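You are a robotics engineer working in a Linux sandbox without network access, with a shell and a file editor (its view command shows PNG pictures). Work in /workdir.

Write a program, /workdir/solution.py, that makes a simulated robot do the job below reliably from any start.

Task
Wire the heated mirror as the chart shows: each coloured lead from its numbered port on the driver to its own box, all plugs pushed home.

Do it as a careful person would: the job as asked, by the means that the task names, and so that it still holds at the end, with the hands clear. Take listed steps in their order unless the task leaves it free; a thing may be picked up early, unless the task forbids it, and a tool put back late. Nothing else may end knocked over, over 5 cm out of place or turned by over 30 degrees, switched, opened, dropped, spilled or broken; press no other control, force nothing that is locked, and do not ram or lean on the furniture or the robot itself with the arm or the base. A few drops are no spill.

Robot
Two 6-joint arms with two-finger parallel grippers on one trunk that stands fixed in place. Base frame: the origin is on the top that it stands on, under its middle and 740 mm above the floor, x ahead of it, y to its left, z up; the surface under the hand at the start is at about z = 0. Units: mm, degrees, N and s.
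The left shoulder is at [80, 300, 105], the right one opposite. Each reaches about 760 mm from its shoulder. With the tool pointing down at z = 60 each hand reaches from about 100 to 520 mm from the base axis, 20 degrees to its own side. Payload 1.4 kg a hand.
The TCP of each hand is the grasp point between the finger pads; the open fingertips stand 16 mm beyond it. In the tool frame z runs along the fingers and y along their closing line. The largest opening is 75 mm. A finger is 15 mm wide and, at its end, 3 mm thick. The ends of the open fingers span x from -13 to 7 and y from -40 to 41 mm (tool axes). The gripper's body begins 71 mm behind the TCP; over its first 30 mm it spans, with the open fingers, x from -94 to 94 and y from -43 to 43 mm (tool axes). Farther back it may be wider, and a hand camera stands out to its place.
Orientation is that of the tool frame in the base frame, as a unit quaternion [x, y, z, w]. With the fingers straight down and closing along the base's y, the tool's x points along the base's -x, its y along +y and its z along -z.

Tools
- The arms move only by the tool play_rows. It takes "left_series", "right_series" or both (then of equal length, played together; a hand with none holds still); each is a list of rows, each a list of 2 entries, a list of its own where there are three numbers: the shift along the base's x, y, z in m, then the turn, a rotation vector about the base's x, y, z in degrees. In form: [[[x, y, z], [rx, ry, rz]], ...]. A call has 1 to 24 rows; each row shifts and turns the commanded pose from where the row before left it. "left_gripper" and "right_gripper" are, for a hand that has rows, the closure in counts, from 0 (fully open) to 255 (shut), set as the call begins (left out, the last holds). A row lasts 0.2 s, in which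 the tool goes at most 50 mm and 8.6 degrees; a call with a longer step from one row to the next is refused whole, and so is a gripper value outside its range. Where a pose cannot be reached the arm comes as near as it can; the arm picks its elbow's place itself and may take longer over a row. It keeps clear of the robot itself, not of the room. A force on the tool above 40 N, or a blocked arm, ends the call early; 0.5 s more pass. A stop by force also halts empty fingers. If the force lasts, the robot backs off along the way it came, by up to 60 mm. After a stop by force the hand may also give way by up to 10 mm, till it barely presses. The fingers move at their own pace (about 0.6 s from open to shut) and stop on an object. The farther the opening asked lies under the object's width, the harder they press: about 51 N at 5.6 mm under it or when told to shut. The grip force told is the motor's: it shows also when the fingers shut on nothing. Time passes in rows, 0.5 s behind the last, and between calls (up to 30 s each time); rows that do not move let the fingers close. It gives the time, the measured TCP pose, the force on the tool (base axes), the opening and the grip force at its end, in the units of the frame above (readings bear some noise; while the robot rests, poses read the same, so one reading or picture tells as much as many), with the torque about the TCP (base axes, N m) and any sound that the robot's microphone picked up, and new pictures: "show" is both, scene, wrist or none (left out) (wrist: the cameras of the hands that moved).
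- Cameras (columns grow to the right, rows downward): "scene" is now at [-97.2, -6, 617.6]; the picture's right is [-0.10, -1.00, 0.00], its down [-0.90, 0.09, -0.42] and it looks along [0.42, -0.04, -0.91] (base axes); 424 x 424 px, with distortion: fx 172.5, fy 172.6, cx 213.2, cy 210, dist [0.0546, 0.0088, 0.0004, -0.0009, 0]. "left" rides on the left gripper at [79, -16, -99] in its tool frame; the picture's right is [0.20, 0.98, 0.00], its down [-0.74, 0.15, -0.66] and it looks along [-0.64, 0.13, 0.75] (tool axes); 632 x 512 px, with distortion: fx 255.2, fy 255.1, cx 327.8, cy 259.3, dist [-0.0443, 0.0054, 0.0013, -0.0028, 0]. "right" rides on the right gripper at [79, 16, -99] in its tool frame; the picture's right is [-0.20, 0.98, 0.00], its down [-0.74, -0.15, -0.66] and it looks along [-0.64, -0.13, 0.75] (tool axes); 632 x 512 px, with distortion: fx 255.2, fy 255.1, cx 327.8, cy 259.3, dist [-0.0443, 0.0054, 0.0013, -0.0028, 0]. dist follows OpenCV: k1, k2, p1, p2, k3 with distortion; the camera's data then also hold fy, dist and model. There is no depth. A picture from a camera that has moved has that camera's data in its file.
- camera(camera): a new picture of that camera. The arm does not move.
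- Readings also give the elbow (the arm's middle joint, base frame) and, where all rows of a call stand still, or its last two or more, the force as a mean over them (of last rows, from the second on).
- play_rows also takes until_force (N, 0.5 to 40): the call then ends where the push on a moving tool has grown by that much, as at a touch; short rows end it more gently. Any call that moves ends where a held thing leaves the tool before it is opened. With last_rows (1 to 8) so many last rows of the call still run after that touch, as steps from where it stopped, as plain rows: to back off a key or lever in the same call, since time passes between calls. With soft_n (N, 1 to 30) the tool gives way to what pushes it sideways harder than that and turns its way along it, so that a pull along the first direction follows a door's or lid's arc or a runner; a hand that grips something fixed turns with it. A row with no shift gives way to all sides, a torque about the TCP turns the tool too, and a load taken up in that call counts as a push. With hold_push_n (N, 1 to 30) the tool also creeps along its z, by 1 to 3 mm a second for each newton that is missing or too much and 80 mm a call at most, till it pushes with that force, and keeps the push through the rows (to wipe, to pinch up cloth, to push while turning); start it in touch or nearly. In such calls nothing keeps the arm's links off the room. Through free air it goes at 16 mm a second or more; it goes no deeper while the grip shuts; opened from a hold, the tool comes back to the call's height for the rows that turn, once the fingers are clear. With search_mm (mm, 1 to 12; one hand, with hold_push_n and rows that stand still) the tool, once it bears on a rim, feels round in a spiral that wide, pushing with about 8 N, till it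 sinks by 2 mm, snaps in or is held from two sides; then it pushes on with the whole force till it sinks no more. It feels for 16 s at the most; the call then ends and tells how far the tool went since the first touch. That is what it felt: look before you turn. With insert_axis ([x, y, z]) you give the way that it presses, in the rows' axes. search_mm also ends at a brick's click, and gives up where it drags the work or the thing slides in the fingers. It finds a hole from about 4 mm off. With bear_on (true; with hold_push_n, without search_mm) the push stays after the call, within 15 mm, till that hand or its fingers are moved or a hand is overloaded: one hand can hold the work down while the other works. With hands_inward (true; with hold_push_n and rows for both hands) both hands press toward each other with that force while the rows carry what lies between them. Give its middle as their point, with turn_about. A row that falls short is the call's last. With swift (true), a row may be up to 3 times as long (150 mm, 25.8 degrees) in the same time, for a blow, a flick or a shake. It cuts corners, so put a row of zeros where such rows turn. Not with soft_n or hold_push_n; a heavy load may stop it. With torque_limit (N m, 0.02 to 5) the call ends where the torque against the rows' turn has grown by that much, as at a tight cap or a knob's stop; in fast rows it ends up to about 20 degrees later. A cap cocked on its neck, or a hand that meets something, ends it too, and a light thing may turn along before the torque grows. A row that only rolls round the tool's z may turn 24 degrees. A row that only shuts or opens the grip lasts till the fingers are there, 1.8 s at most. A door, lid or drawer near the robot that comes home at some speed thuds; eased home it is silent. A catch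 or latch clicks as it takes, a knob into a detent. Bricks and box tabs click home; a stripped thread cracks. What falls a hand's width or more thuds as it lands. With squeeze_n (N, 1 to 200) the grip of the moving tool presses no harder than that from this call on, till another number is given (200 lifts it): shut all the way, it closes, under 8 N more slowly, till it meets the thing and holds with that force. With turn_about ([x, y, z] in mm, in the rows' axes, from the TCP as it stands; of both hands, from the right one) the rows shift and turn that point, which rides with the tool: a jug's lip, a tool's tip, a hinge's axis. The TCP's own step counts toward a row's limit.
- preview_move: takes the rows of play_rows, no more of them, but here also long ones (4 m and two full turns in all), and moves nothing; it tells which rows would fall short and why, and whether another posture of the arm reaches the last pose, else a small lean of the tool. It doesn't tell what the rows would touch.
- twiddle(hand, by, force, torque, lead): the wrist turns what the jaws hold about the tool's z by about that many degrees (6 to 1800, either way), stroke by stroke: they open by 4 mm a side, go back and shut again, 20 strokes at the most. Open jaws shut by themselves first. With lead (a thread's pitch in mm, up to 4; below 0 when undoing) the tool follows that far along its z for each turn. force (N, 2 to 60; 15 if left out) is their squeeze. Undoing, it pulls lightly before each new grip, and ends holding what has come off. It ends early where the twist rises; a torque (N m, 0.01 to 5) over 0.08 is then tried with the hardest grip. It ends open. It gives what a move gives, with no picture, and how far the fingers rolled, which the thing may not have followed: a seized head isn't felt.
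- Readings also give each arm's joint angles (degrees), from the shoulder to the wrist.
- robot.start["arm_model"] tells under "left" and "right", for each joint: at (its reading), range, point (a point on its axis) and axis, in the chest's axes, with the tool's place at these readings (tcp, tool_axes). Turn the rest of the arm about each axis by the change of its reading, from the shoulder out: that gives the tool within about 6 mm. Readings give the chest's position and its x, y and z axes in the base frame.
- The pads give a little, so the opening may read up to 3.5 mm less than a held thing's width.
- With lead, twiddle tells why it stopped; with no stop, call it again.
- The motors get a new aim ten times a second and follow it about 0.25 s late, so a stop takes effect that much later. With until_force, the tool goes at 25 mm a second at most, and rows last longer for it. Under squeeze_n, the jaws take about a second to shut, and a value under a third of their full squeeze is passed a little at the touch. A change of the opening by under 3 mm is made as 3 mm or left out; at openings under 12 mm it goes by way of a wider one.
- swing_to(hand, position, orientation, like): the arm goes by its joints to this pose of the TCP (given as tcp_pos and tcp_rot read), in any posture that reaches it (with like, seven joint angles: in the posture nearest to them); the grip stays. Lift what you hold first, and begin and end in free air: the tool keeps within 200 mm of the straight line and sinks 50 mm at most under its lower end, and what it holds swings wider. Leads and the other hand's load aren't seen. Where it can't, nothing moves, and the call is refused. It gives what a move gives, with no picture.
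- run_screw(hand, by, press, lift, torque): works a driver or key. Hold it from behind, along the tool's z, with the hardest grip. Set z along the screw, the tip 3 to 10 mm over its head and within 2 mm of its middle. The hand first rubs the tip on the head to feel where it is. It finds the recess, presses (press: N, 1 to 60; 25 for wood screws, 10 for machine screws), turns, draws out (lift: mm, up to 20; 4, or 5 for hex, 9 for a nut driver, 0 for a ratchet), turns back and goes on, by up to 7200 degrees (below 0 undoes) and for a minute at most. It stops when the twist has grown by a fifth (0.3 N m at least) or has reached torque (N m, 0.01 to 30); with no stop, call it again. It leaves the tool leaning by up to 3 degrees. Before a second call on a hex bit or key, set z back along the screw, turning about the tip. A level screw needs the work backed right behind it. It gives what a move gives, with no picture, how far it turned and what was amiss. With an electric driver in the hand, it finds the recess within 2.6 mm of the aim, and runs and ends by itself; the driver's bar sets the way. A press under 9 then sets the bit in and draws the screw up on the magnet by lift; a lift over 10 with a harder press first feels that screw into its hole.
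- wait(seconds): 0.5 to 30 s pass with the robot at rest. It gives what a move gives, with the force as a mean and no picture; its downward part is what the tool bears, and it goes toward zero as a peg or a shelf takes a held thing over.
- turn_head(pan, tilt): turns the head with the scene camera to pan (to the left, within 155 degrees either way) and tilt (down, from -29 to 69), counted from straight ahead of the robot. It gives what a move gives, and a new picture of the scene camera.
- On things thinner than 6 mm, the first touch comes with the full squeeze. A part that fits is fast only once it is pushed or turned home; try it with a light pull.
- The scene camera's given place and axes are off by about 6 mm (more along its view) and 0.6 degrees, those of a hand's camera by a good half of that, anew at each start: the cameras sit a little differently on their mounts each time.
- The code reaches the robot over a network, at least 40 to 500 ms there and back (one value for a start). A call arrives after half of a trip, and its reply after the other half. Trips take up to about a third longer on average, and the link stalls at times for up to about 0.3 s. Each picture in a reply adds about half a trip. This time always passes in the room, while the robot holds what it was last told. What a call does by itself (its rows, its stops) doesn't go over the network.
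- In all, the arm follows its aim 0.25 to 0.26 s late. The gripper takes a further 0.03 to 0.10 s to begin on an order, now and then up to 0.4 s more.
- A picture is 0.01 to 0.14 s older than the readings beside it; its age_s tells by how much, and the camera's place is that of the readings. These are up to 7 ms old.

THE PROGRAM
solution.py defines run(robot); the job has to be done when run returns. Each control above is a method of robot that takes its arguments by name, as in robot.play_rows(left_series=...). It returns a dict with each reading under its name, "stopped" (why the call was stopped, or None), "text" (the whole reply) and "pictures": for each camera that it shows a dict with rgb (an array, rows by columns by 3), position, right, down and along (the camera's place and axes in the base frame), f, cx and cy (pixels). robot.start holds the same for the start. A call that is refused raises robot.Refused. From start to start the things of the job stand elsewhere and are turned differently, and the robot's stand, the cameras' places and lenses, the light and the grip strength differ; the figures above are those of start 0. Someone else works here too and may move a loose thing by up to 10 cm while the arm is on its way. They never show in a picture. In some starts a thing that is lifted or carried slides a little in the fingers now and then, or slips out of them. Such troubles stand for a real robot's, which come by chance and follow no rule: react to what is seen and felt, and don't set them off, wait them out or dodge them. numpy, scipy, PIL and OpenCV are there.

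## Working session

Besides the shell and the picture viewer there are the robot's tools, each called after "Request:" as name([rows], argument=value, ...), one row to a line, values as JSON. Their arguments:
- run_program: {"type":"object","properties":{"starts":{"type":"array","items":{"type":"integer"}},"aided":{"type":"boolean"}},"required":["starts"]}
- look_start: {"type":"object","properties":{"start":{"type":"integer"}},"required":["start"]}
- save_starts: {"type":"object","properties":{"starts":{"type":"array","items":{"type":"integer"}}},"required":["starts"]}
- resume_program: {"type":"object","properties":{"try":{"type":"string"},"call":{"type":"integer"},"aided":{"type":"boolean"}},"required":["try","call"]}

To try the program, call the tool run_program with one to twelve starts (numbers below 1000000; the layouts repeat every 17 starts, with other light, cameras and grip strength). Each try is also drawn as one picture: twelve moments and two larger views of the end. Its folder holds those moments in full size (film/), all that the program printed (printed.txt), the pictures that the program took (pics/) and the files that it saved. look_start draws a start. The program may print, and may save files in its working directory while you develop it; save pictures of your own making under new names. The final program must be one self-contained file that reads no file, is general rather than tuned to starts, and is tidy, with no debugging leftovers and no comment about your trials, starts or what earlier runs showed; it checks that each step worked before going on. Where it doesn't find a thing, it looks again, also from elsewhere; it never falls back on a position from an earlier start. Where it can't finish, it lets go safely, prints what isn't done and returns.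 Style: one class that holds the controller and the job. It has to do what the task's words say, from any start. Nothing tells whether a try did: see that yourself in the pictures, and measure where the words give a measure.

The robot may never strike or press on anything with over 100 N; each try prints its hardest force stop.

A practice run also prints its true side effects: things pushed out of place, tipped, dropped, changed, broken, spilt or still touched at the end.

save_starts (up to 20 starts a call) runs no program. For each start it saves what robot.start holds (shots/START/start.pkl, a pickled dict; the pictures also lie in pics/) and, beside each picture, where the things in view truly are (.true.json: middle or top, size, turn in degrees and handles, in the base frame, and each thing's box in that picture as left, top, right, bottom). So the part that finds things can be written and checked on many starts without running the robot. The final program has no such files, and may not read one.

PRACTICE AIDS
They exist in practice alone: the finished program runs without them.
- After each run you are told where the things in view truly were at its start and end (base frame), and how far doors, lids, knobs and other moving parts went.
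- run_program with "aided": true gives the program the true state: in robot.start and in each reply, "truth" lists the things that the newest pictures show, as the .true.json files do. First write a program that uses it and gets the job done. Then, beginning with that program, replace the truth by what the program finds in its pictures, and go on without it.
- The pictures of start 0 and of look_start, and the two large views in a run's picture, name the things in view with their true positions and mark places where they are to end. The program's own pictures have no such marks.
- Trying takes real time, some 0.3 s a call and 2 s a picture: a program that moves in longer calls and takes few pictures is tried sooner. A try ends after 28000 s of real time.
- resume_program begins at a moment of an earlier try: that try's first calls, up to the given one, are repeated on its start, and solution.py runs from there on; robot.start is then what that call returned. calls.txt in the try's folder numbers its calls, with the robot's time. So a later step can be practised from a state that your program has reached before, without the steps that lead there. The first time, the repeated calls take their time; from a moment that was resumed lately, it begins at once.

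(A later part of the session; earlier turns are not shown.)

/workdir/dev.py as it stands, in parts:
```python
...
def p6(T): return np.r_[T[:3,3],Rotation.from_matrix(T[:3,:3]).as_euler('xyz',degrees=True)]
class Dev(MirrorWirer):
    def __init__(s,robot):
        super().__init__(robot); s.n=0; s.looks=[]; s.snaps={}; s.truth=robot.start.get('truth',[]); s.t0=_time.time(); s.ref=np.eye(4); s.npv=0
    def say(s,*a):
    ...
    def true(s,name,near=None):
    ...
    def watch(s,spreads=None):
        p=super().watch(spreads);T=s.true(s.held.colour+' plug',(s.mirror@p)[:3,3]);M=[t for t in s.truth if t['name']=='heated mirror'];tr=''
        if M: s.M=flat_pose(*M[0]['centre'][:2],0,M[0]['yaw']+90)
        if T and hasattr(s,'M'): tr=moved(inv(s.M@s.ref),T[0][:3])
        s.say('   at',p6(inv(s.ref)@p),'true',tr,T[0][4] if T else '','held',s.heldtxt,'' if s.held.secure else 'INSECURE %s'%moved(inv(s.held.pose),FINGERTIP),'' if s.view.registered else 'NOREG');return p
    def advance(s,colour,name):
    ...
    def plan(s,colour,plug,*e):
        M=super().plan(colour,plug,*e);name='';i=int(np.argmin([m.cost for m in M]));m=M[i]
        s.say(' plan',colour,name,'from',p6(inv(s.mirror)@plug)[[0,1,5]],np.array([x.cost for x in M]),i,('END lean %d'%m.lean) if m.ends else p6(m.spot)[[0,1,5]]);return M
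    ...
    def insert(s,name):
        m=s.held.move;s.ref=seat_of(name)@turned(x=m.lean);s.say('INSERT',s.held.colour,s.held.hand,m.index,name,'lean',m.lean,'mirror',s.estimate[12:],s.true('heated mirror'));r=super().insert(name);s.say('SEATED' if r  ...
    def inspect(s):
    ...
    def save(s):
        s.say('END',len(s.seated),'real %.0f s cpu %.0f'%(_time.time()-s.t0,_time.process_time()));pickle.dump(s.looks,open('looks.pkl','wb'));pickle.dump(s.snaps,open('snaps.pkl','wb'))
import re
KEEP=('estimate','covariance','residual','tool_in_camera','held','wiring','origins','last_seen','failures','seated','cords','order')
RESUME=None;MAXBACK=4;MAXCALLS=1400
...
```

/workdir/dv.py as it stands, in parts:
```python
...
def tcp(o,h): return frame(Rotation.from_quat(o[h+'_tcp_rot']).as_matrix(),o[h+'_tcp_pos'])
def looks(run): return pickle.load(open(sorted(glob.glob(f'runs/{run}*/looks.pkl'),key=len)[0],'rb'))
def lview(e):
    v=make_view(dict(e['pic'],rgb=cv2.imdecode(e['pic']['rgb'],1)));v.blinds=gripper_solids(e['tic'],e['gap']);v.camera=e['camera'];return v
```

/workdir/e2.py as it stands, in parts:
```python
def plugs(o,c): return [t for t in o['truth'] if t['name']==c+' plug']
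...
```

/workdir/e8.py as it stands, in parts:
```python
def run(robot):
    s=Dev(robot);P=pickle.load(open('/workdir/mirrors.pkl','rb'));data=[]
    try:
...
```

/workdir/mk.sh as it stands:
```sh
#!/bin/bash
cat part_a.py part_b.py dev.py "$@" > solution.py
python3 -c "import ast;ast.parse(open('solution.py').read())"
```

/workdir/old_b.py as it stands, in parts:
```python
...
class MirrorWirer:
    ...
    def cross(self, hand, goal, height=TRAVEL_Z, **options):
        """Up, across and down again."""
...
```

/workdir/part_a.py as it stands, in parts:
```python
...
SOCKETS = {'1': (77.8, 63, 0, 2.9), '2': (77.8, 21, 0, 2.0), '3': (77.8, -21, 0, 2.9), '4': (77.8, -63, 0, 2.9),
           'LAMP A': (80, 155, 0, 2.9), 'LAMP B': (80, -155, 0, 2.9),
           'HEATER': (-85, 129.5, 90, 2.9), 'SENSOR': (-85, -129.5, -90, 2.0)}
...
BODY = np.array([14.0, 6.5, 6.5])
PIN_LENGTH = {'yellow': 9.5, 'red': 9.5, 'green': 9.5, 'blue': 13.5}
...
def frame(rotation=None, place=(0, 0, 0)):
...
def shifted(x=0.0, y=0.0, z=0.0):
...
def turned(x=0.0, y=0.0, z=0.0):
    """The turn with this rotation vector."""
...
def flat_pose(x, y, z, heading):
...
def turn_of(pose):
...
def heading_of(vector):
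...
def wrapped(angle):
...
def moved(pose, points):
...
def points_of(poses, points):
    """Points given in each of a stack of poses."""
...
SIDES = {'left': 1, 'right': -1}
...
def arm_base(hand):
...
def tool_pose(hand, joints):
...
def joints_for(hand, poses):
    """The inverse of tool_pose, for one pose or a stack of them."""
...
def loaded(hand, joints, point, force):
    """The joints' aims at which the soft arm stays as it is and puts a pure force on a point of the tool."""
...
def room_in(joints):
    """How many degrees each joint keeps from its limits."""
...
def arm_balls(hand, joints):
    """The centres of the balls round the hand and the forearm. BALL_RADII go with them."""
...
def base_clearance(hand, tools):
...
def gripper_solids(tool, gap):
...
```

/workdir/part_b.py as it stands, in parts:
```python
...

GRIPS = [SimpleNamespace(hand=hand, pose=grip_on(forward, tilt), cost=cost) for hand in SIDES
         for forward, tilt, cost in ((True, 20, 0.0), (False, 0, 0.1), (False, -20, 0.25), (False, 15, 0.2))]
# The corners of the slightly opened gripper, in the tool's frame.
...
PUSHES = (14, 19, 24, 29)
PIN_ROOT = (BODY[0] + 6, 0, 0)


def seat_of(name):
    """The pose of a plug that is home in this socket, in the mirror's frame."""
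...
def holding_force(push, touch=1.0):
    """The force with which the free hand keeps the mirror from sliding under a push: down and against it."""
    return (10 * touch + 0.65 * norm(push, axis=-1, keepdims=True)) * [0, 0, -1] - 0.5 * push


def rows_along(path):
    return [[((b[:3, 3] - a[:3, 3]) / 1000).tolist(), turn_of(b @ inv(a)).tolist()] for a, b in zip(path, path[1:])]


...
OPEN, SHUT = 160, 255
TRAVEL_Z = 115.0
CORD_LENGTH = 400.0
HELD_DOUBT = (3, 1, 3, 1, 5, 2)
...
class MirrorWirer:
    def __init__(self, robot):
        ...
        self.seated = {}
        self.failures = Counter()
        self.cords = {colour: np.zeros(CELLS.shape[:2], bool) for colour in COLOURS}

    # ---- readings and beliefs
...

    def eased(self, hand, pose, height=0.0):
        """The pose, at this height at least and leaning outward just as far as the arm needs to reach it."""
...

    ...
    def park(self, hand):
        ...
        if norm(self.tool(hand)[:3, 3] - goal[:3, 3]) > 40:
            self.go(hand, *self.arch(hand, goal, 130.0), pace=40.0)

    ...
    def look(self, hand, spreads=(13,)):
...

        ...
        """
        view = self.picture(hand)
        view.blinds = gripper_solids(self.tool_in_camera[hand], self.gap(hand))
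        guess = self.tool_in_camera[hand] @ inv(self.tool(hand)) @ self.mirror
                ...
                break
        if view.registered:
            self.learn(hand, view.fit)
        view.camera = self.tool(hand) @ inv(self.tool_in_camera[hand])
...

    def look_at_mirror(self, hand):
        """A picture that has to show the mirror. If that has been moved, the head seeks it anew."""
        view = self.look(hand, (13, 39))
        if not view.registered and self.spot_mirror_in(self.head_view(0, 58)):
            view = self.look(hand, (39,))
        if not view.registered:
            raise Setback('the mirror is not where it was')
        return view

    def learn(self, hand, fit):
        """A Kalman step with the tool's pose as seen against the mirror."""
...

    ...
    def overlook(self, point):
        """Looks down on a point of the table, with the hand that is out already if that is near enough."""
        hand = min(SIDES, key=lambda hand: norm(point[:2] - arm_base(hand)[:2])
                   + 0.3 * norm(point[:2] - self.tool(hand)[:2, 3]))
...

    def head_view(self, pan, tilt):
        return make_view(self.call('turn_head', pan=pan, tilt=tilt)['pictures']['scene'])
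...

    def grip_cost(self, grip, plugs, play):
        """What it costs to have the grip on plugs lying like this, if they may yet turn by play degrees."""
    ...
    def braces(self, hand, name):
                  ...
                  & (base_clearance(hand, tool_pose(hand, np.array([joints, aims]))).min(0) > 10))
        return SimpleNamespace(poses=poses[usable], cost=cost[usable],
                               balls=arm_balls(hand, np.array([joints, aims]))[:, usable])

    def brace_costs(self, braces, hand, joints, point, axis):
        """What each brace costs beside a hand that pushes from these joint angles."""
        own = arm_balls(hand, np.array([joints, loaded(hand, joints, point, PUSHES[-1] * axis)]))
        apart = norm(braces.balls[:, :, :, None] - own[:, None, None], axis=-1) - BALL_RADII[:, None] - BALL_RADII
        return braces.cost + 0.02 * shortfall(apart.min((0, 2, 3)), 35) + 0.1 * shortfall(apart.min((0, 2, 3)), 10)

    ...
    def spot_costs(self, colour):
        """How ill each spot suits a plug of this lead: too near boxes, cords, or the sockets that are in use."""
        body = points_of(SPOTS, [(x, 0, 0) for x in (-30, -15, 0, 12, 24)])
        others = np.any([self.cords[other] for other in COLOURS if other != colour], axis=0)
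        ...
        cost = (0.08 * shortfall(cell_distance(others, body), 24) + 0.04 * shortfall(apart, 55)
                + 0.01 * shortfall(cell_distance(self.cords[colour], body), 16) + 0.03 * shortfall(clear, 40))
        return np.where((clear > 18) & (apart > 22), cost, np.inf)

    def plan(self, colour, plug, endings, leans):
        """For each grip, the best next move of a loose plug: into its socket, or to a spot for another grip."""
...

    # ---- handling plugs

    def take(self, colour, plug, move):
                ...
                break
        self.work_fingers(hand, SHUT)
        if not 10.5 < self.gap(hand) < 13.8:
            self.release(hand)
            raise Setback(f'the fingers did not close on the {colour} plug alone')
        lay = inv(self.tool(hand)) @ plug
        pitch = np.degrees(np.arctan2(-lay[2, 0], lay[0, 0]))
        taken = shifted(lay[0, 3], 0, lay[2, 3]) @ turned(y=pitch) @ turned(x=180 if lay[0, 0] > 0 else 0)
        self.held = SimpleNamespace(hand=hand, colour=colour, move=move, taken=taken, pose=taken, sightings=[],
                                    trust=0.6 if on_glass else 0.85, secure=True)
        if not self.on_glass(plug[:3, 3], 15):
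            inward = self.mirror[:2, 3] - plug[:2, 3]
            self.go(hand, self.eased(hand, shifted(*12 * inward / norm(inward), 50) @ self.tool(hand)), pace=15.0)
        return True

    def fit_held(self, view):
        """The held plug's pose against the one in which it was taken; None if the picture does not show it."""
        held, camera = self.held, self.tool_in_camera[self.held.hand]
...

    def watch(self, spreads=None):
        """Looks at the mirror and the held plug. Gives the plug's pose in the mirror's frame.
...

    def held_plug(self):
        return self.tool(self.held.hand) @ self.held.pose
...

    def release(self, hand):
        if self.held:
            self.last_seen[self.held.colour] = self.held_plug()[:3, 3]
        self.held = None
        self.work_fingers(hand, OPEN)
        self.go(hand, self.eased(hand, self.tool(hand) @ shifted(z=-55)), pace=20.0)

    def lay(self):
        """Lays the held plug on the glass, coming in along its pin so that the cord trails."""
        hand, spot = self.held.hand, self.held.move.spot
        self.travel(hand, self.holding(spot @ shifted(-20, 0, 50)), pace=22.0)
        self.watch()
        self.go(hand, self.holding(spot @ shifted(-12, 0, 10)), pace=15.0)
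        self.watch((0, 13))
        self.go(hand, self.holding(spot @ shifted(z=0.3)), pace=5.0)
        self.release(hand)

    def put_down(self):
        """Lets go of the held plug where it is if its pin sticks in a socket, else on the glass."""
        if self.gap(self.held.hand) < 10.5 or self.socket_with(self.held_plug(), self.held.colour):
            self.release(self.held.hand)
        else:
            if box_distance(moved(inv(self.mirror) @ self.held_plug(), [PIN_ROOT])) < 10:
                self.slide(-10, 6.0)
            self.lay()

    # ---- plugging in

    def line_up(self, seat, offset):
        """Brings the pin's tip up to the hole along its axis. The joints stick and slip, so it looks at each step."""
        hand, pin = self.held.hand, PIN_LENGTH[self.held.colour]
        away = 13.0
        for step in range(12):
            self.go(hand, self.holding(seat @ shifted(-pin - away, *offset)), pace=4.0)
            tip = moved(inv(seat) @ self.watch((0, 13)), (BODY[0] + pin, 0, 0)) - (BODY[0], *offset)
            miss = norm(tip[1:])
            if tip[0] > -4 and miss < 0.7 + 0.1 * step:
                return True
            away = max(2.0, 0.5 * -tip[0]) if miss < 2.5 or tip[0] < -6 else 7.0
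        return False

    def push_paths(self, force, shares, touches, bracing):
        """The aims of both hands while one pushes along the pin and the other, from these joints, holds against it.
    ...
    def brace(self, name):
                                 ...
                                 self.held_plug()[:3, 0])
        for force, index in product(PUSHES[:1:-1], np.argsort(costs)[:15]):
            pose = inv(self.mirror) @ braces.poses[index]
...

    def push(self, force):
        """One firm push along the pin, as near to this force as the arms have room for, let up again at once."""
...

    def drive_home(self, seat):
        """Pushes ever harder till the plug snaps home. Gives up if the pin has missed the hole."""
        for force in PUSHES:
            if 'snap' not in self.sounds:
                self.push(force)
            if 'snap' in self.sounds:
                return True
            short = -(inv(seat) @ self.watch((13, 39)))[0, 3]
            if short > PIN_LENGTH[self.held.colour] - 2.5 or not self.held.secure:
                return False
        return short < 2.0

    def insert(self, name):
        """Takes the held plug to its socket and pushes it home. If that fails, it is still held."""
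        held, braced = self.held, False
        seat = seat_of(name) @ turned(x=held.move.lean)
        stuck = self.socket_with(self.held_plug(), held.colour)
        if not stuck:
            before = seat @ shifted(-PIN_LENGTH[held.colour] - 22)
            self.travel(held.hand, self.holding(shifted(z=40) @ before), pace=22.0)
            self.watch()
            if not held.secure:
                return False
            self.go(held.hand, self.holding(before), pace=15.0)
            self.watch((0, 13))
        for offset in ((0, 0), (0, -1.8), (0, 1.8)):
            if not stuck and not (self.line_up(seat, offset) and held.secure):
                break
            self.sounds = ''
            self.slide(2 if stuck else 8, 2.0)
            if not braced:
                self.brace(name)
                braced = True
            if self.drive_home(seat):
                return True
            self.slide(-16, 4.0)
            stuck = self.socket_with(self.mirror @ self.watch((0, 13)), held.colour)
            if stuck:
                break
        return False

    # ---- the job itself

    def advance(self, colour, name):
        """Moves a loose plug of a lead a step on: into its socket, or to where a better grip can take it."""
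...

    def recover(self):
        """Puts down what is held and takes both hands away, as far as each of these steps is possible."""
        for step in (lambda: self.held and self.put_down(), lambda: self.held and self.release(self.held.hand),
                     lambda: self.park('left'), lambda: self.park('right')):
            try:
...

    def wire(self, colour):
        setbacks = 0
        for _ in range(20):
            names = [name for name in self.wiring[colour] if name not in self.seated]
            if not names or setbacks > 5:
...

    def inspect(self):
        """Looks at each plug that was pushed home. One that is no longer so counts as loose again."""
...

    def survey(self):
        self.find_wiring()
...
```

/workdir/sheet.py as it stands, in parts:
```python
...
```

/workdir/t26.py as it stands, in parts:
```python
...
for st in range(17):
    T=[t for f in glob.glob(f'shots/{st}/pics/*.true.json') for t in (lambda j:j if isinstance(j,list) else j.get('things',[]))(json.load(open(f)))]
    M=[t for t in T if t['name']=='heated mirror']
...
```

View /workdir/v/a.png

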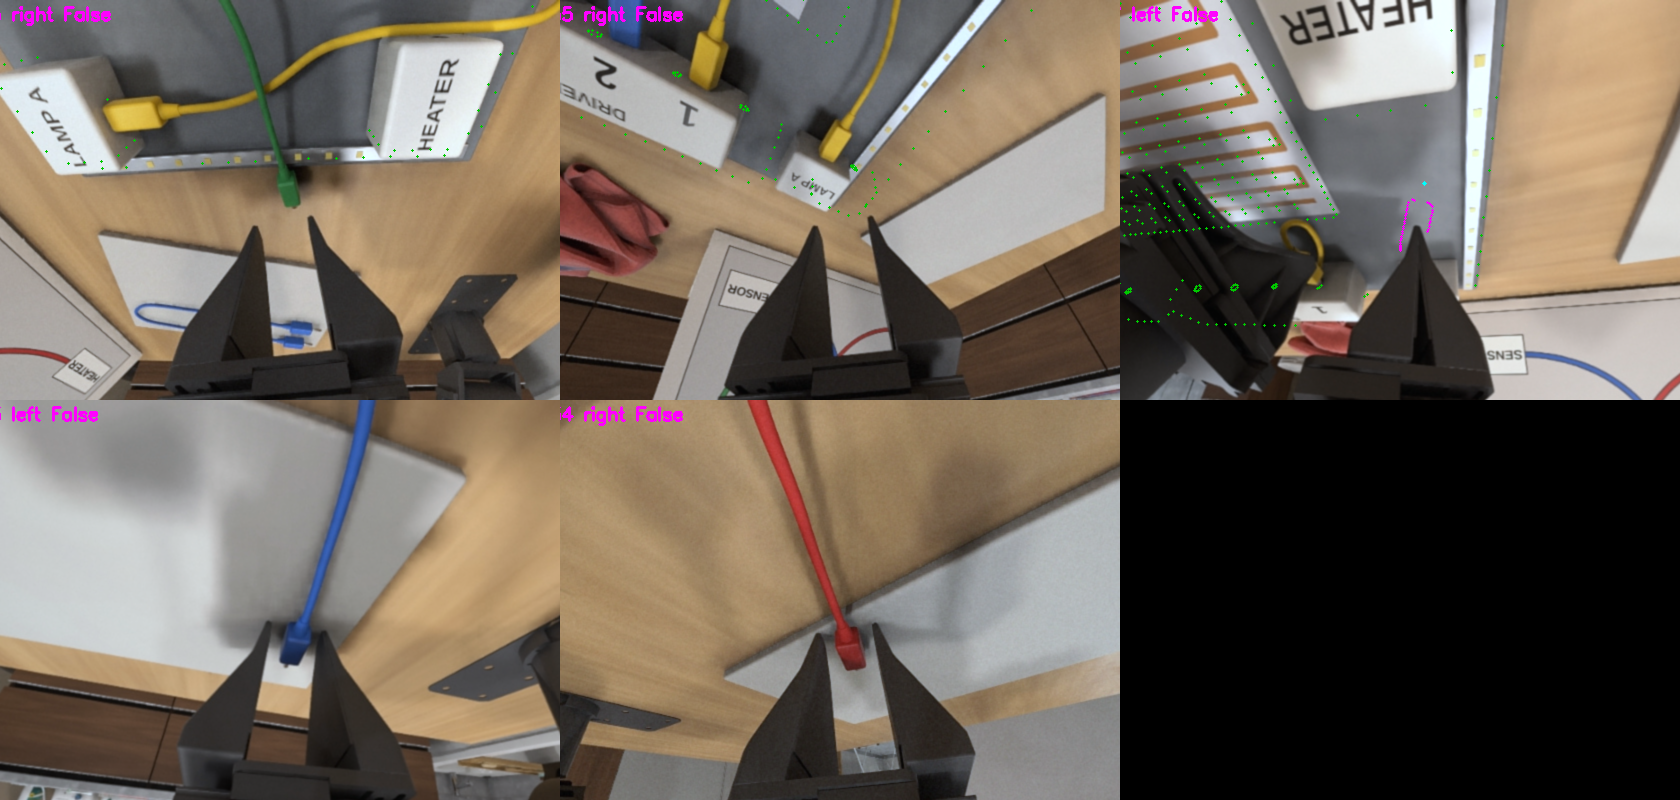

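```bash
cd /workdir && python3 - <<'E'
s=open('part_b.py').read()
def sub(a,b,new):
    global s
    i=s.index(a);j=s.index(b,i);s=s[:i]+new+s[j:]
def rep(a,b):
    global s
    assert s.count(a)==1,(s.count(a),a);s=s.replace(a,b)

rep('''GRIPS = [SimpleNamespace(hand=hand, pose=grip_on(forward, tilt), cost=cost) for hand in SIDES
''','''GRIPS = [SimpleNamespace(hand=hand, forward=forward, pose=grip_on(forward, tilt), cost=cost) for hand in SIDES
''')
rep('''PIN_ROOT = (BODY[0] + 6, 0, 0)
''','''PIN_ROOT = (BODY[0] + 6, 0, 0)
# Where the pin aims beside and above the hole's middle, try after try. It sinks a little as it is pushed.
AIMS = ((0, 1.3), (0, 3.3), (0, -0.7), (1.8, 1.3), (-1.8, 1.3))
''')
rep("(10 * touch + 0.65 * norm(push, axis=-1, keepdims=True)) * [0, 0, -1] - 0.5 * push","(9 * touch + 0.55 * norm(push, axis=-1, keepdims=True)) * [0, 0, -1] - 0.42 * push")
rep('''def rows_along(path):''','''def winding_costs(joints, plugs, away):
    """For each grip and each count of turns of its wrist, a cost at those plugs' poses that do not have that count.

    A plug that is moved at one count never points back along its cord, so the cord gets no loop.
    """
    headings = away + wrapped(heading_of(plugs[:, :3, 0].T) - away)
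    turns = joints[..., 0] + joints[..., 5] + [[0 if grip.forward else 180] for grip in GRIPS] - headings
    return 3.0 * (np.round(turns / 360)[:, None] != [[-1], [0], [1]])


def rows_along(path):''')
rep("TRAVEL_Z = 115.0\n","TRAVEL_Z, CARRY_Z = 115.0, 84.0\n")

# moving
rep('''    def eased(self, hand, pose, height=0.0):''','''    def sketch(self, hand, goals):
        """A few readings along the route through these poses."""
        path = self.route(hand, goals, 30.0)
        return [path[index] for index in np.linspace(0, len(path) - 1, 18).astype(int)]

    def eased(self, hand, pose, height=0.0):''')
rep("self.go(hand, *self.arch(hand, goal, 130.0), pace=40.0)","self.go(hand, *self.arch(hand, goal, CARRY_Z + 10), pace=40.0)")

# looking
sub("        view = self.picture(hand)\n        view.blinds","        if view.registered:\n            self.learn",'''        view, camera = self.picture(hand), self.tool_in_camera[hand] @ inv(self.tool(hand))
        view.blinds = [solid for side in SIDES for solid in gripper_solids(camera @ self.tool(side), self.gap(side))]
        view.registered = False
        for spread in spreads:
            view.fit = fit_mirror(view, camera @ self.mirror, spread)
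            surprise = norm((inv(view.fit.pose) - inv(camera @ self.mirror))[:3] @ self.tool_in_camera[hand][:, 3])
            least = 0.52 if surprise < 3 else 0.66
            view.registered = view.fit.good > 50 + min(2 * surprise, 50) and view.fit.share > least
            if view.registered and view.fit.share > least + 0.08:
                break
''')
sub("    def look_at_mirror(","    def learn(",'''    def look_at_mirror(self, hand):
        """A picture that ought to show the mirror. If it does not, the head looks whether that has been moved."""
        view, believed = self.look(hand, (13, 39)), (self.estimate.copy(), self.covariance.copy())
        if not view.registered and self.spot_mirror_in(self.head_view(0, 58)):
            view = self.look(hand, (39,))
            if not view.registered:
                self.estimate, self.covariance = believed
        return view

''')
sub("        hand = min(SIDES, key=lambda hand: norm(point[:2] - arm_base","    def head_view",'''        on_glass = self.on_glass(point)
        point = 0.75 * point[:2] + 0.25 * self.mirror[:2, 3] if on_glass else point[:2]
        hand = min(SIDES, key=lambda hand: norm(point - arm_base(hand)[:2])
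                   + 0.15 * norm(point - self.tool(hand)[:2, 3]))
        way = point - arm_base(hand)[:2]
        above = flat_pose(*arm_base(hand)[:2], 140, heading_of(way)) @ shifted(np.clip(norm(way), 190, 430))
        self.travel(hand, above @ turned(y=180), closure=OPEN)
        return self.look_at_mirror(hand) if on_glass else self.look(hand)

''')

# planning
rep("    def grip_cost(self, grip, plugs, play):","    def grip_cost(self, grip, plugs, play=0):")
rep('''        return SimpleNamespace(poses=poses[usable], cost=cost[usable],
                               balls=arm_balls(hand, np.array([joints, aims]))[:, usable])''','''        stages = np.array([self.joints(hand, shifted(z=CARRY_Z - 20) @ poses), joints, aims])
        return SimpleNamespace(poses=poses[usable], cost=cost[usable], balls=arm_balls(hand, stages[:, usable]))''')
rep("np.array([joints, loaded(hand, joints, point, PUSHES[-1] * axis)]))","np.array([joints, joints, loaded(hand, joints, point, PUSHES[-1] * axis)]))")
rep("return braces.cost + 0.02 * shortfall(apart.min((0, 2, 3)), 35) + 0.1 * shortfall(apart.min((0, 2, 3)), 10)",
    "return braces.cost + 0.02 * shortfall(apart.min((0, 2, 3)), 45) + 0.1 * shortfall(apart.min((0, 2, 3)), 18)")
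sub("    def plan(","    # ---- handling plugs",'''    def anchor(self, colour):
        """Where a lead's cord comes from: its plug that is home, else the bight that lay behind its first plug."""
        seats = [self.mirror @ seat_of(name) for name in self.wiring[colour] if name in self.seated]
        return moved(seats[0], (-30, 0, 0)) if seats else moved(self.origins[colour], (-160, 0, 0))

    def plan(self, colour, plug, name, endings, leans):
        """For each grip, the best next move of a loose plug: into its socket, or to a spot for another grip."""
        spots = self.mirror @ SPOTS
        poses = np.r_[spots, [plug, self.mirror @ seat_of(name)]]
        winding = winding_costs(np.array([self.joints(grip.hand, poses @ grip.pose) for grip in GRIPS]), poses,
                                heading_of(self.mirror[:3, 3] - self.anchor(colour)))
        laying, taking = (winding[..., :-2] + [[self.grip_cost(grip, spots, play)] for grip in GRIPS]
                          for play in (0, 25))
        laying += self.spot_costs(colour)
        to_go = endings = endings[:, None] + winding[..., -1]
        for _ in range(3):
            onward = 1 + (taking + to_go[..., None]).min((0, 1))
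            to_go = np.minimum(to_go, (laying + onward).min(-1) + 0.4)
        trail = points_of(spots, [(-30, 0, 0)])[:, 0] - moved(plug, (-160, 0, 0))
        bend = np.abs(wrapped(heading_of(trail.T) - heading_of(spots[:, :, 0].T)))
        laying += onward + 0.015 * shortfall(30, bend)
        laying[..., (norm((spots - plug)[:, :2, 3], axis=1) < 30) & (spots[:, :3, 0] @ plug[:3, 0] > 0.9)] = np.inf
        stuck, moves = self.socket_with(plug, colour), []
        for index, (grip, lean, count) in enumerate(zip(GRIPS, leans, winding[..., -2].argmin(1))):
            ending, costs = endings[index, count], laying[index, count]
            ends = bool(stuck) or ending <= costs.min()
            cost = (0 if stuck else self.grip_cost(grip, plug)) + (ending if ends else costs.min())
            moves.append(SimpleNamespace(index=index, hand=grip.hand, grip=turned(x=lean if stuck else 0) @ grip.pose,
                                         cost=cost + 0.7 * self.fumbles[index], ends=ends, lean=lean,
                                         spot=SPOTS[costs.argmin()]))
        return moves

''')
rep("        self.failures = Counter()\n","        self.failures = Counter()\n        self.fumbles = Counter()\n")

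# handling
sub("        self.work_fingers(hand, SHUT)\n        if not 10.5","    def fit_held(",'''        self.work_fingers(hand, SHUT)
        if not 10.5 < self.gap(hand) < 22:
            self.release(hand)
            raise Setback(f'the fingers did not close on the {colour} plug')
        lay = inv(self.tool(hand)) @ plug
        pitch = np.degrees(np.arctan2(-lay[2, 0], lay[0, 0]))
        taken = shifted(lay[0, 3], 0, lay[2, 3]) @ turned(y=pitch) @ turned(x=180 if lay[0, 0] > 0 else 0)
        self.held = SimpleNamespace(hand=hand, colour=colour, move=move, taken=taken, pose=taken, sightings=[],
                                    bias=None, secure=self.gap(hand) < 13.8)
        self.note_slip(self.look(hand, ()))
        if not self.on_glass(plug[:3, 3], 15):
            inward = self.mirror[:2, 3] - plug[:2, 3]
            self.go(hand, self.eased(hand, shifted(*12 * inward / norm(inward), 50) @ self.tool(hand)), pace=15.0)
        return True

''')
sub("    def watch(","    def held_plug(",'''    def note_slip(self, view):
        """Corrects where the plug sits in the fingers.

        A picture tells its distance and pitch less well than its direction, so of these only changes count.
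        """
        held, slip = self.held, self.fit_held(view)
        if slip is None:
            return
        sight = inv(self.tool_in_camera[held.hand] @ held.taken)[:3, 3]
        sight /= norm(sight)
        sighting = np.r_[slip[:3, 3], turn_of(slip)[1]]
        if held.bias is None:
            held.bias = np.r_[sight * np.clip(sight @ slip[:3, 3], -2, 6), np.clip(sighting[3], -4, 4)]
        held.sightings = [earlier for earlier in held.sightings
                          if norm(np.cross(earlier[:3] - sighting[:3], sight)) < 0.6] + [sighting]
        *shift, pitch = np.median(held.sightings, axis=0) - held.bias
        held.pose = held.taken @ shifted(*shift) @ turned(y=pitch)
        tips = moved(inv(held.pose), FINGERTIP)
        held.secure = -12 < tips[0] < 2 and tips[2] < 0 and abs(pitch) < 12 and self.gap(held.hand) < 13.8

    def watch(self, spreads=None):
        """Looks at the mirror and the held plug. Tells whether the mirror was seen."""
        hand = self.held.hand
        if self.gap(hand) < 10.5:
            raise Setback(f'the {self.held.colour} plug slipped out')
        view = self.look(hand, spreads) if spreads else self.look_at_mirror(hand)
        self.note_slip(view)
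        return view.registered

''')
sub("    def release(","    def put_down(",'''    def release(self, hand):
        if self.held:
            self.last_seen[self.held.colour] = self.held_plug()[:3, 3]
        self.held = None
        self.work_fingers(hand, OPEN)
        self.park(OTHER[hand])
        self.go(hand, self.eased(hand, self.tool(hand) @ shifted(z=-55)), pace=20.0)

    def carry(self, goal):
        """Carries the held plug to a pose over the mirror: low, between the boxes and from behind.

        So the cord trails on the glass and does not come to hang before the sockets.
        """
        hand, base = self.held.hand, arm_base(self.held.hand)
        self.park(OTHER[hand])
        first, last = self.eased(hand, self.tool(hand), CARRY_Z), self.eased(hand, self.holding(goal))
        start = moved(inv(self.mirror), first[:3, 3])
        points = [start] + [(0, np.copysign(y, start[1]), CARRY_Z) for y in (210, 110) if abs(start[1]) > y + 25]
        points = moved(self.mirror, points + [(*np.clip(moved(goal, (-50, 0, 0))[:2], (-60, -100), (0, 100)), CARRY_Z)])
        lengths = np.cumsum(norm(np.diff(points, axis=0), axis=1))
        joints, way = joints_for(hand, np.array([first, last])), [first]
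        for point, share in zip(points[1:], lengths / lengths[-1]):
            pose = tool_pose(hand, (1 - share) * joints[0] + share * joints[1])
            pose = turned(z=heading_of(point - base) - heading_of(pose[:3, 3] - base)) @ pose
            way.append(self.eased(hand, frame(pose[:3, :3], point)))
        free = (room_in(self.joints(hand, np.array(way))).min() > -5
                and self.within_reach({hand: self.sketch(hand, way + [last])}))
        self.go(hand, *(way + [last] if free else self.arch(hand, last)), pace=22.0)

    def lay(self):
        """Lays the held plug on the glass, coming in along its pin so that the cord trails."""
        hand, spot = self.held.hand, self.held.move.spot
        self.carry(spot @ shifted(-20, 0, 50))
        self.watch()
        self.go(hand, self.holding(spot @ shifted(-12, 0, 10)), pace=15.0)
        self.watch((0, 13))
        self.go(hand, self.holding(spot @ shifted(z=0.3)), pace=5.0)
        self.release(hand)

''')
rep('''        else:
            if box_distance(moved(inv(self.mirror) @ self.held_plug(), [PIN_ROOT])) < 10:''','''        else:
            self.park(OTHER[self.held.hand])
            if box_distance(moved(inv(self.mirror) @ self.held_plug(), [PIN_ROOT])) < 10:''')

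# plugging in
sub("    def line_up(","    def push_paths(",'''    def tip_before(self, seat):
        """Where the held pin's tip is, counted from the mouth of the socket with this seat."""
        return moved(inv(self.mirror @ seat) @ self.held_plug(), (BODY[0] + PIN_LENGTH[self.held.colour], 0, 0)) \\
            - (BODY[0], 0, 0)

    def line_up(self, seat):
        """Brings the pin's tip up to the hole along its axis. The joints stick and slip, so it looks at each step."""
        hand, axes = self.held.hand, (self.mirror @ seat)[:3, :3]
        tip, lead = self.tip_before(seat), np.zeros(3)
        for step in range(10):
            away = max(2.0, -0.45 * tip[0]) if norm(tip[1:]) < 2.5 or tip[0] < -5 else 5.0
            self.go(hand, shifted(*axes @ ((-away, 0, 0) - tip)) @ self.tool(hand), pace=4.0)
            seen, tip = self.watch((0, 13)), self.tip_before(seat)
            lead += (-away, 0, 0) - tip
            if not self.held.secure or norm(lead) > 18:
                return False
            if seen and tip[0] > -4 and norm(tip[1:]) < 0.7 + 0.1 * step:
                return True
        return False

''')
sub("        for force, index in product(PUSHES[:1:-1]","    def push(",'''        for (margin, force), index in product(((12, 28), (4, 28), (4, 22)), np.argsort(costs)[:15]):
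            pose = inv(self.mirror) @ braces.poses[index]
            way = self.arch(other, self.mirror @ shifted(z=25) @ pose, CARRY_Z + 10)
            toward = (self.tool(hand) - braces.poses[index])[:2, 3]
            path = [shifted(*share * margin * toward / norm(toward)) @ step for share, step
                    in zip(np.minimum(np.arange(18) / 4, 1), self.sketch(other, (*way, self.mirror @ pose)))]
            loads = self.push_paths(force, (0.25, 0.5, 0.75, 1), (1, 1, 1, 1), joints_for(other, path[-1]))
            if self.within_reach({hand: [self.read_pose(hand)] * len(path) + loads[hand], other: path + loads[other]}):
                self.go(other, *way, closure=SHUT)
                self.look(other)
                self.go(other, self.mirror @ shifted(z=-3) @ pose, pace=7.0)
                return
        raise Setback('the free hand cannot hold the mirror')

''')
sub("    def drive_home(","    # ---- the job itself",'''    def drive_home(self, seat):
        """Pushes ever harder till the plug snaps home. Gives up if the pin has missed the hole."""
        for force in PUSHES:
            if 'snap' not in self.sounds:
                self.push(force)
            if 'snap' in self.sounds:
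                return True
            self.watch((13, 39))
            if self.tip_before(seat)[0] < 2.5 or not self.held.secure:
                return False
        return self.tip_before(seat)[0] > PIN_LENGTH[self.held.colour] - 1.5

    def insert(self, name):
        """Takes the held plug to its socket and pushes it home. If that fails, it is still held."""
        held, braced = self.held, False
        lean = turned(x=held.move.lean)
        stuck = self.socket_with(self.held_plug(), held.colour)
        if not stuck:
            before = seat_of(name) @ shifted(-PIN_LENGTH[held.colour] - 22, *AIMS[0]) @ lean
            self.carry(shifted(z=40) @ before)
            if not (self.watch() and held.secure):
                return False
            for distance in (0, 9):
                self.go(held.hand, self.holding(before @ shifted(distance)), pace=12.0)
                self.watch((0, 13))
        for aim in AIMS:
            seat = seat_of(name) @ shifted(0, *aim) @ lean
            if not (stuck or self.line_up(seat)):
                break
            self.sounds = ''
            self.slide(2 if stuck else 8, 2.0)
            if not braced:
                self.brace(name)
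                braced = True
            if self.drive_home(seat):
                return True
            self.slide(-self.tip_before(seat)[0] - 10, 4.0)
            self.watch((0, 13))
            stuck = self.socket_with(self.held_plug(), held.colour)
            if stuck or not held.secure:
                break
        return False

''')
sub("    def advance(","    def recover(",'''    def approach(self, colour, plug, name):
        """Hovers over a loose plug with the grip that suits it best. Gives the plug's pose and the move, or None."""
        endings = self.endings(name)
        move = min(self.plan(colour, plug, name, *endings), key=lambda move: move.cost)
        for _ in range(3):
            if np.isinf(move.cost):
                raise Setback(f'no hand can take the {colour} plug where it lies')
            self.fumbles[move.index] += 1
            self.travel(move.hand, shifted(z=60) @ plug @ move.grip, closure=OPEN)
            view = self.look_at_mirror(move.hand) if self.on_glass(plug[:3, 3]) else self.look(move.hand, ())
            expected, plug = plug, self.follow(view, colour, plug, 40)
            if plug is None:
                break
            self.fumbles[move.index] -= 1
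            moves = self.plan(colour, plug, name, *endings)
            move, best = moves[move.index], min(moves, key=lambda move: move.cost)
            if move.cost < best.cost + 0.5 and expected[:3, 0] @ plug[:3, 0] > 0.8:
                return plug, move
            move = best
        return None, None

    def advance(self, colour, name):
        """Moves a loose plug of a lead a step on: into its socket, or to where a better grip can take it."""
        plug = self.seek(colour)
        self.origins.setdefault(colour, plug)
        self.last_seen[colour] = plug[:3, 3]
        name = self.socket_with(plug, colour) or name
        plug, move = self.approach(colour, plug, name)
        if plug is None:
            return
        self.fumbles[move.index] += 1
        if not self.take(colour, plug, move):
            return
        self.fumbles.clear()
        self.failures[name, move.index] += move.ends
        if move.ends and self.held.secure and self.insert(name):
            self.seated[name] = colour
            self.held = None
            self.expect_other_end(colour, name)
            self.release(move.hand)
        else:
            self.put_down()

    def expect_other_end(self, colour, name):
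        """The lead's other plug has stayed where the lead lay, or has been drawn along as far as the cord needs."""
        tail = moved(self.mirror @ seat_of(name), (-50, 0, 0))
        way = self.origins[colour][:3, 3] - tail
        self.last_seen[colour] = tail + way * min(1.0, (CORD_LENGTH - 20) / norm(way))

''')
rep("lambda: self.park('left'), lambda: self.park('right')):","lambda: self.park('left'), lambda: self.park('right'), lambda: self.park('left')):")
rep("names = [name for name in self.wiring[colour] if name not in self.seated]","names = [name for name in reversed(self.wiring[colour]) if name not in self.seated]")
rep('''    def wire(self, colour):
''','''    def wire(self, colour):
        """Plugs in a lead: first at its box, which draws the cord across the mirror, then at the driver."""
''')
sub("    def inspect(","    def survey(",'''    def looks_home(self, name):
        """Whether the plug in this socket is home, as seen from one place or another."""
        sightings = 0
        for offset in ((0, 0, 0), (-45, 25, 0), (-45, -25, 0)):
            view = self.overlook(moved(self.mirror @ seat_of(name), offset))
            depth = self.depth_in(view, self.seated[name], name) if view.registered else None
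            if depth is not None and depth < 3.5:
                return True
            sightings += view.registered
        return not sightings

    def inspect(self):
        """Looks at each plug that was pushed home. One that is no longer so counts as loose again."""
        for name in sorted(self.seated, key=lambda name: SOCKETS[name][1]):
            if not self.looks_home(name):
                self.last_seen[self.seated.pop(name)] = (self.mirror @ seat_of(name))[:3, 3]

''')
open('part_b.py','w').write(s)

s=open('dev.py').read()
rep("p=super().watch(spreads);T=","r=super().watch(spreads);p=inv(s.mirror)@s.held_plug();T=")
rep("""'' if s.view.registered else 'NOREG');return p""","""'' if s.view.registered else 'NOREG');return r
    def take(s,colour,plug,move):
        r=super().take(colour,plug,move)
        if r: s.say('  took',move.hand,move.index,'gap',s.gap(move.hand),'held',s.heldtxt)
        return r
    def carry(s,goal):
        s.high=0;super().carry(goal)
        if s.high: s.say('   CARRIED HIGH')
    def arch(s,hand,goal,height=TRAVEL_Z):
        if height==TRAVEL_Z: s.high=1
        return super().arch(hand,goal,height)
    def line_up(s,seat):
        r=super().line_up(seat)
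        if not r: s.say('   LINEUP FAILED')
        return r""")
rep("M=super().plan(colour,plug,*e);name='';","M=super().plan(colour,plug,*e);name=e[0];")
rep("'failures','seated'","'failures','fumbles','seated'")
rep("s.ref=seat_of(name)@turned(x=m.lean);","s.ref=seat_of(name);")
open('dev.py','w').write(s)
E
./mk.sh && cat > t37.py <<'E'
# offline check of the planner over all layouts: sequence of moves for each plug
import json,glob,time,sys,pickle
exec(open('part_a.py').read()+open('part_b.py').read())
np.set_printoptions(precision=0,suppress=True,linewidth=200)
class R:
    start={}
M=pickle.load(open('mirrors.pkl','rb'))
class S(MirrorWirer):
    def firmest_push(s,hand,joints,point,axis):
        b=base_clearance(hand,tool_pose(hand,loaded(hand,joints,point,29*axis)));return 29 if b>0 else 23 if b>-20 else 0
W={'yellow':['1','LAMP A'],'blue':['2','SENSOR'],'red':['3','HEATER'],'green':['4','LAMP B']}
for st in map(int,sys.argv[1:]):
    T=[t for f in glob.glob(f'shots/{st}/pics/*.true.json') for t in (lambda j:j if isinstance(j,list) else j.get('things',[]))(json.load(open(f)))]
    s=S(R);s.estimate[12:]=M[st];s.wiring=W;print(st,s.estimate[12:])
    for c in ('green','yellow','blue','red'):
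        P=[t for t in T if t['name']==c+' plug']
        if not P: continue
        t=min(P,key=lambda t:norm(np.array(t['centre'])-s.mirror[:3,3]));plug=flat_pose(*t['centre'],180+wrapped(2*(t['yaw']+90))/2);s.origins[c]=plug;txt=''
        for name in W[c][::-1]:
            E=s.endings(name);txt+=' || %s from %s:'%(name,np.r_[moved(inv(s.mirror),plug[:3,3])[:2],heading_of((inv(s.mirror)@plug)[:,0])])
            for i in range(5):
                m=min(s.plan(c,plug,name,*E),key=lambda m:m.cost);txt+=' %s%d(%.1f)'%(m.hand[0],m.index%4,m.cost)
                if m.ends or np.isinf(m.cost): break
                txt+=str(np.r_[m.spot[:2,3],heading_of(m.spot[:,0])]);plug=s.mirror@m.spot
            s.seated[name]=c;s.expect_other_end(c,name);p=s.last_seen[c];plug=flat_pose(*p[:2],7,heading_of(p-s.anchor(c)))
        print('  ',c[:3],' '.join(txt.replace('. ',' ').replace('.]',']').split()).replace('[ ','['))
E
python3 t37.py 0 4 5 10 14
```

```text
0 [288. -26. -11.]
   gre || LAMP B from [-111 291 -167]: l2(3.4)[-95 15 -108] l0(1.5)[10 150 -12] r0(0.5) || 4 from [-88 210 109]: l3(2.4)[-80 75 156] r0(0.5)
   yel || LAMP A from [40 -345 -165]: r1(3.1)[-80 -60 132] r0(1.6)[25 150 60] l0(0.5) || 1 from [35 -224 -90]: r1(1.8)[-80 -75 -144] l0(0.4)
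   blu || SENSOR from [-132 373 -167]: l1(3.4)[-80 -30 -120] r1(2.0) || 2 from [-125 312 96]: l0(0.5)
   red || HEATER from [62 -426 -165]: r1(1.7)[-80 0 144] l3(0.5) || 3 from [24 -299 -74]: r0(0.5)
4 [330. 175.   3.]
   gre || LAMP B from [-30 250 -175]: l1(3.2)[-95 -45 -108] l0(1.8)[10 -150 -36] r0(0.6) || 4 from [-27 222 99]: l0(0.7)
   yel || LAMP A from [-90 -367 174]: r1(3.2)[-80 -60 132] l1(1.8)[-20 120 72] l0(0.6) || 1 from [-60 -217 -104]: l0(0.6)
   blu || SENSOR from [-40 334 -175]: l1(1.8)[-95 -45 -108] r3(0.6) || 2 from [-42 312 84]: l0(0.3)
   red || HEATER from [-100 -450 174]: r1(1.5)[-80 0 132] l1(0.3) || 3 from [-96 -314 -92]: l0(0.4)
5 [ 300. -220.  -11.]
   gre || LAMP B from [-110 327 177]: r1(1.8)[-20 -150 -84] r0(0.6) || 4 from [-80 212 108]: l3(1.9)[-20 105 72] r0(0.3)
   yel || LAMP A from [7 -363 -160]: r1(3.6)[-95 0 120] r0(2.3)[10 120 36] l0(1.0) || 1 from [10 -225 -94]: r0(0.8)
   blu || SENSOR from [-108 411 177]: l1(1.8)[-80 45 -132] r3(0.6) || 2 from [-104 314 93]: r0(0.4)
   red || HEATER from [36 -442 -160]: r1(1.9)[-95 15 108] l3(0.7) || 3 from [3 -304 -77]: r0(0.3)
10 [233.  -2.   5.]
   gre || LAMP B from [7 325 -178]: l2(3.4)[-80 -75 -144] l0(1.8)[25 150 60] r0(0.5) || 4 from [9 225 94]: r0(0.6)
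   yel || LAMP A from [-67 -299 -176]: r2(3.4)[-95 -60 120] r0(1.7) || 1 from [-53 -219 -103]: l0(0.6)
   blu || SENSOR from [2 408 -178]: l2(3.3)[-80 -75 -144] r1(1.8) || 2 from [-17 308 80]: l0(1.5)
14 [ 317. -199.    3.]
   gre || LAMP B from [-18 340 178]: r3(2.0)[-20 -135 -84] r0(0.6) || 4 from [-10 224 97]: r0(0.4)
   yel || LAMP A from [-101 -367 -161]: r1(3.6)[-95 -15 96] r0(2.4) || 1 from [-67 -216 -106]: r0(1.3)
   blu || SENSOR from [-18 425 178]: l1(1.5)[-80 45 -144] r1(0.3) || 2 from [-33 311 83]: r0(0.5)
   red || HEATER from [-74 -446 -161]: r1(1.9)[-95 30 96] l3(0.7) || 3 from [-77 -314 -89]: r0(0.3)
```

```bash
cd /workdir && python3 - <<'E'
def rep(a,b):
    global s
    assert s.count(a)==1,(s.count(a),a);s=s.replace(a,b)
s=open('part_b.py').read()
rep("laying += onward + 0.015 * shortfall(30, bend)","laying += onward + 0.015 * shortfall(30, bend) + 0.002 * norm((SPOTS - seat_of(name))[:, :2, 3], axis=1)")
open('part_b.py','w').write(s)
s=open('dev.py').read()
rep("s.looks=[];","s.looks=Stream();")
rep("class Dev(","class Stream:\n    def append(s,e):\n        with open('looks.pkl','ab') as f: pickle.dump(e,f)\nclass Dev(")
rep("pickle.dump(s.looks,open('looks.pkl','wb'));","")
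open('dev.py','w').write(s)
s=open('dv.py').read()
rep("def looks(run): return pickle.load(open(sorted(glob.glob(f'runs/{run}*/looks.pkl'),key=len)[0],'rb'))","""def looks(run):
    L=[]
    with open(sorted(glob.glob(f'runs/{run}*/looks.pkl'),key=len)[0],'rb') as f:
        while f.peek(1):
            e=pickle.load(f);L+=e if isinstance(e,list) else [e]
    return L""")
open('dv.py','w').write(s)
E
./mk.sh; python3 t37.py 0 10; python3 -m pyflakes solution.py 2>&1 | head; df -h /workdir | tail -1; du -sh runs; free -m | head -2
```

```text
0 [288. -26. -11.]
   gre || LAMP B from [-111 291 -167]: l2(3.5)[10 -135 -120] l0(2.4)[25 150 72] r0(0.5) || 4 from [-88 210 109]: l3(2.7)[10 90 48] r0(0.5)
   yel || LAMP A from [40 -345 -165]: r1(3.2)[25 135 132] r0(2.1) || 1 from [35 -224 -90]: r1(2.2)[-80 -75 -144] l0(0.4)
   blu || SENSOR from [-132 373 -167]: l1(3.6)[-65 -60 -120] r1(2.0) || 2 from [-125 312 96]: l0(0.5)
   red || HEATER from [62 -426 -165]: r1(1.8)[-80 75 144] l3(0.5) || 3 from [24 -299 -74]: r0(0.5)
10 [233.  -2.   5.]
   gre || LAMP B from [7 325 -178]: l2(3.5)[25 -135 -132] l0(1.9) || 4 from [9 225 94]: r0(0.6)
   yel || LAMP A from [-67 -299 -176]: r2(3.5)[25 135 120] r0(1.7) || 1 from [-53 -219 -103]: l0(0.6)
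   blu || SENSOR from [2 408 -178]: l2(3.3)[-80 -75 -144] r1(1.8) || 2 from [-17 308 80]: l0(1.5)
python3.13: No module named pyflakes
/dev/vda        252G  3.0G   79G   4% /
1.5G	runs
               total        used        free      shared  buff/cache   available
Mem:            3984         391        3538          13         282        3593
```

```bash
cd /workdir && python3 - <<'E'
def rep(a,b):
    global s
    assert s.count(a)==1,(s.count(a),a);s=s.replace(a,b)
def sub(a,b,new):
    global s
    i=s.index(a);j=s.index(b,i);s=s[:i]+new+s[j:]
s=open('part_b.py').read()
rep('''        """How ill each spot suits a plug of this lead: too near boxes, cords, or the sockets that are in use."""
''','''        """How ill each spot suits a plug of this lead: too near boxes, cords or plugs, or askew to its own cord."""
''')
rep('''+ 0.03 * shortfall(clear, 40))
''','''+ 0.03 * shortfall(clear, 40))
        trail = body[:, 0] - moved(inv(self.mirror), self.anchor(colour))
        cost += 0.012 * shortfall(30, np.abs(wrapped(heading_of(trail.T) - heading_of(SPOTS[:, :, 0].T))))
''')
sub("        for _ in range(3):\n            onward","        laying[..., (norm",'''        for _ in range(3):
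            onward = 0.9 + (taking + to_go[..., None]).min((0, 1))
            to_go = np.minimum(to_go, (laying + onward).min(-1))
        laying += onward + 0.001 * norm((SPOTS - seat_of(name))[:, :2, 3], axis=1)
''')
open('part_b.py','w').write(s)
E
./mk.sh; python3 t37.py 0 3 10 12 16
```

```text
0 [288. -26. -11.]
   gre || LAMP B from [-111 291 -167]: l2(3.2)[10 -135 -120] l0(1.8)[10 -150 -36] r0(0.5) || 4 from [-88 210 109]: l3(2.3)[25 -60 84] r0(0.5)
   yel || LAMP A from [40 -345 -165]: r1(2.9)[25 135 132] r0(1.8)[25 150 60] l0(0.5) || 1 from [35 -224 -90]: r1(1.5)[25 60 -108] l0(0.4)
   blu || SENSOR from [-132 373 -167]: l1(3.4)[-50 -60 -120] r1(2.0) || 2 from [-125 312 96]: l0(0.5)
   red || HEATER from [62 -426 -165]: r1(1.6)[-80 75 144] l3(0.5) || 3 from [24 -299 -74]: r0(0.5)
3 [ 305. -188.   11.]
   gre || LAMP B from [5 336 161]: r1(1.8)[25 -150 -96] r0(0.6) || 4 from [8 225 94]: r0(0.4)
   yel || LAMP A from [-127 -351 163]: r1(2.9)[25 150 108] l1(1.7) || 1 from [-88 -210 -109]: r3(2.6)[25 60 -108] l0(0.7)
   blu || SENSOR from [31 417 161]: l1(1.5)[-80 30 -156] r1(0.3) || 2 from [4 304 77]: r0(0.5)
   red || HEATER from [-140 -391 163]: r1(1.9)[-80 60 96] l3(0.7) || 3 from [-131 -312 -97]: r0(0.4)
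10 [233.  -2.   5.]
   gre || LAMP B from [7 325 -178]: l2(3.3)[25 -135 -132] l0(1.9)[25 -150 -48] r0(0.5) || 4 from [9 225 94]: r0(0.6)
   yel || LAMP A from [-67 -299 -176]: r2(3.3)[25 135 120] r0(1.7) || 1 from [-53 -219 -103]: l0(0.6)
   blu || SENSOR from [2 408 -178]: l2(3.2)[-80 -75 -144] r1(1.8) || 2 from [-17 308 80]: l0(1.5)
12 [290.   9.   7.]
   gre || LAMP B from [-6 372 156]: l1(2.9)[25 -135 -132] l0(1.7)[25 -150 -60] r0(0.5) || 4 from [0 224 95]: l1(1.5)[25 -60 84] r0(0.4)
   yel || LAMP A from [-70 -304 155]: r1(3.0)[25 135 120] r0(1.9)[10 150 36] l0(0.5) || 1 from [-54 -218 -103]: r3(1.9)[25 60 -108] l0(0.5)
   blu || SENSOR from [27 450 156]: l1(1.6)[-80 -75 -144] r1(0.5) || 2 from [-4 306 78]: l0(0.5)
   red || HEATER from [-105 -380 155]: r1(2.1)[-80 60 132] l1(1.0) || 3 from [-102 -314 -92]: r0(0.5)
16 [280. 130.   3.]
   gre || LAMP B from [18 266 175]: l1(3.3)[25 -150 -120] l0(2.2)[10 -150 -36] r0(0.6) || 4 from [18 225 93]: l0(0.7)
   yel || LAMP A from [-33 -296 -179]: r1(2.9)[10 15 132] l1(1.7)[25 150 72] l0(0.5) || 1 from [-25 -223 -99]: l0(0.4)
   blu || SENSOR from [23 350 175]: l1(1.6)[-80 -75 -144] r3(0.5) || 2 from [11 302 76]: l0(0.3)
   red || HEATER from [-31 -380 -179]: r1(2.7)[-65 15 144] l3(1.5) || 3 from [-39 -312 -83]: l0(0.5)
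```

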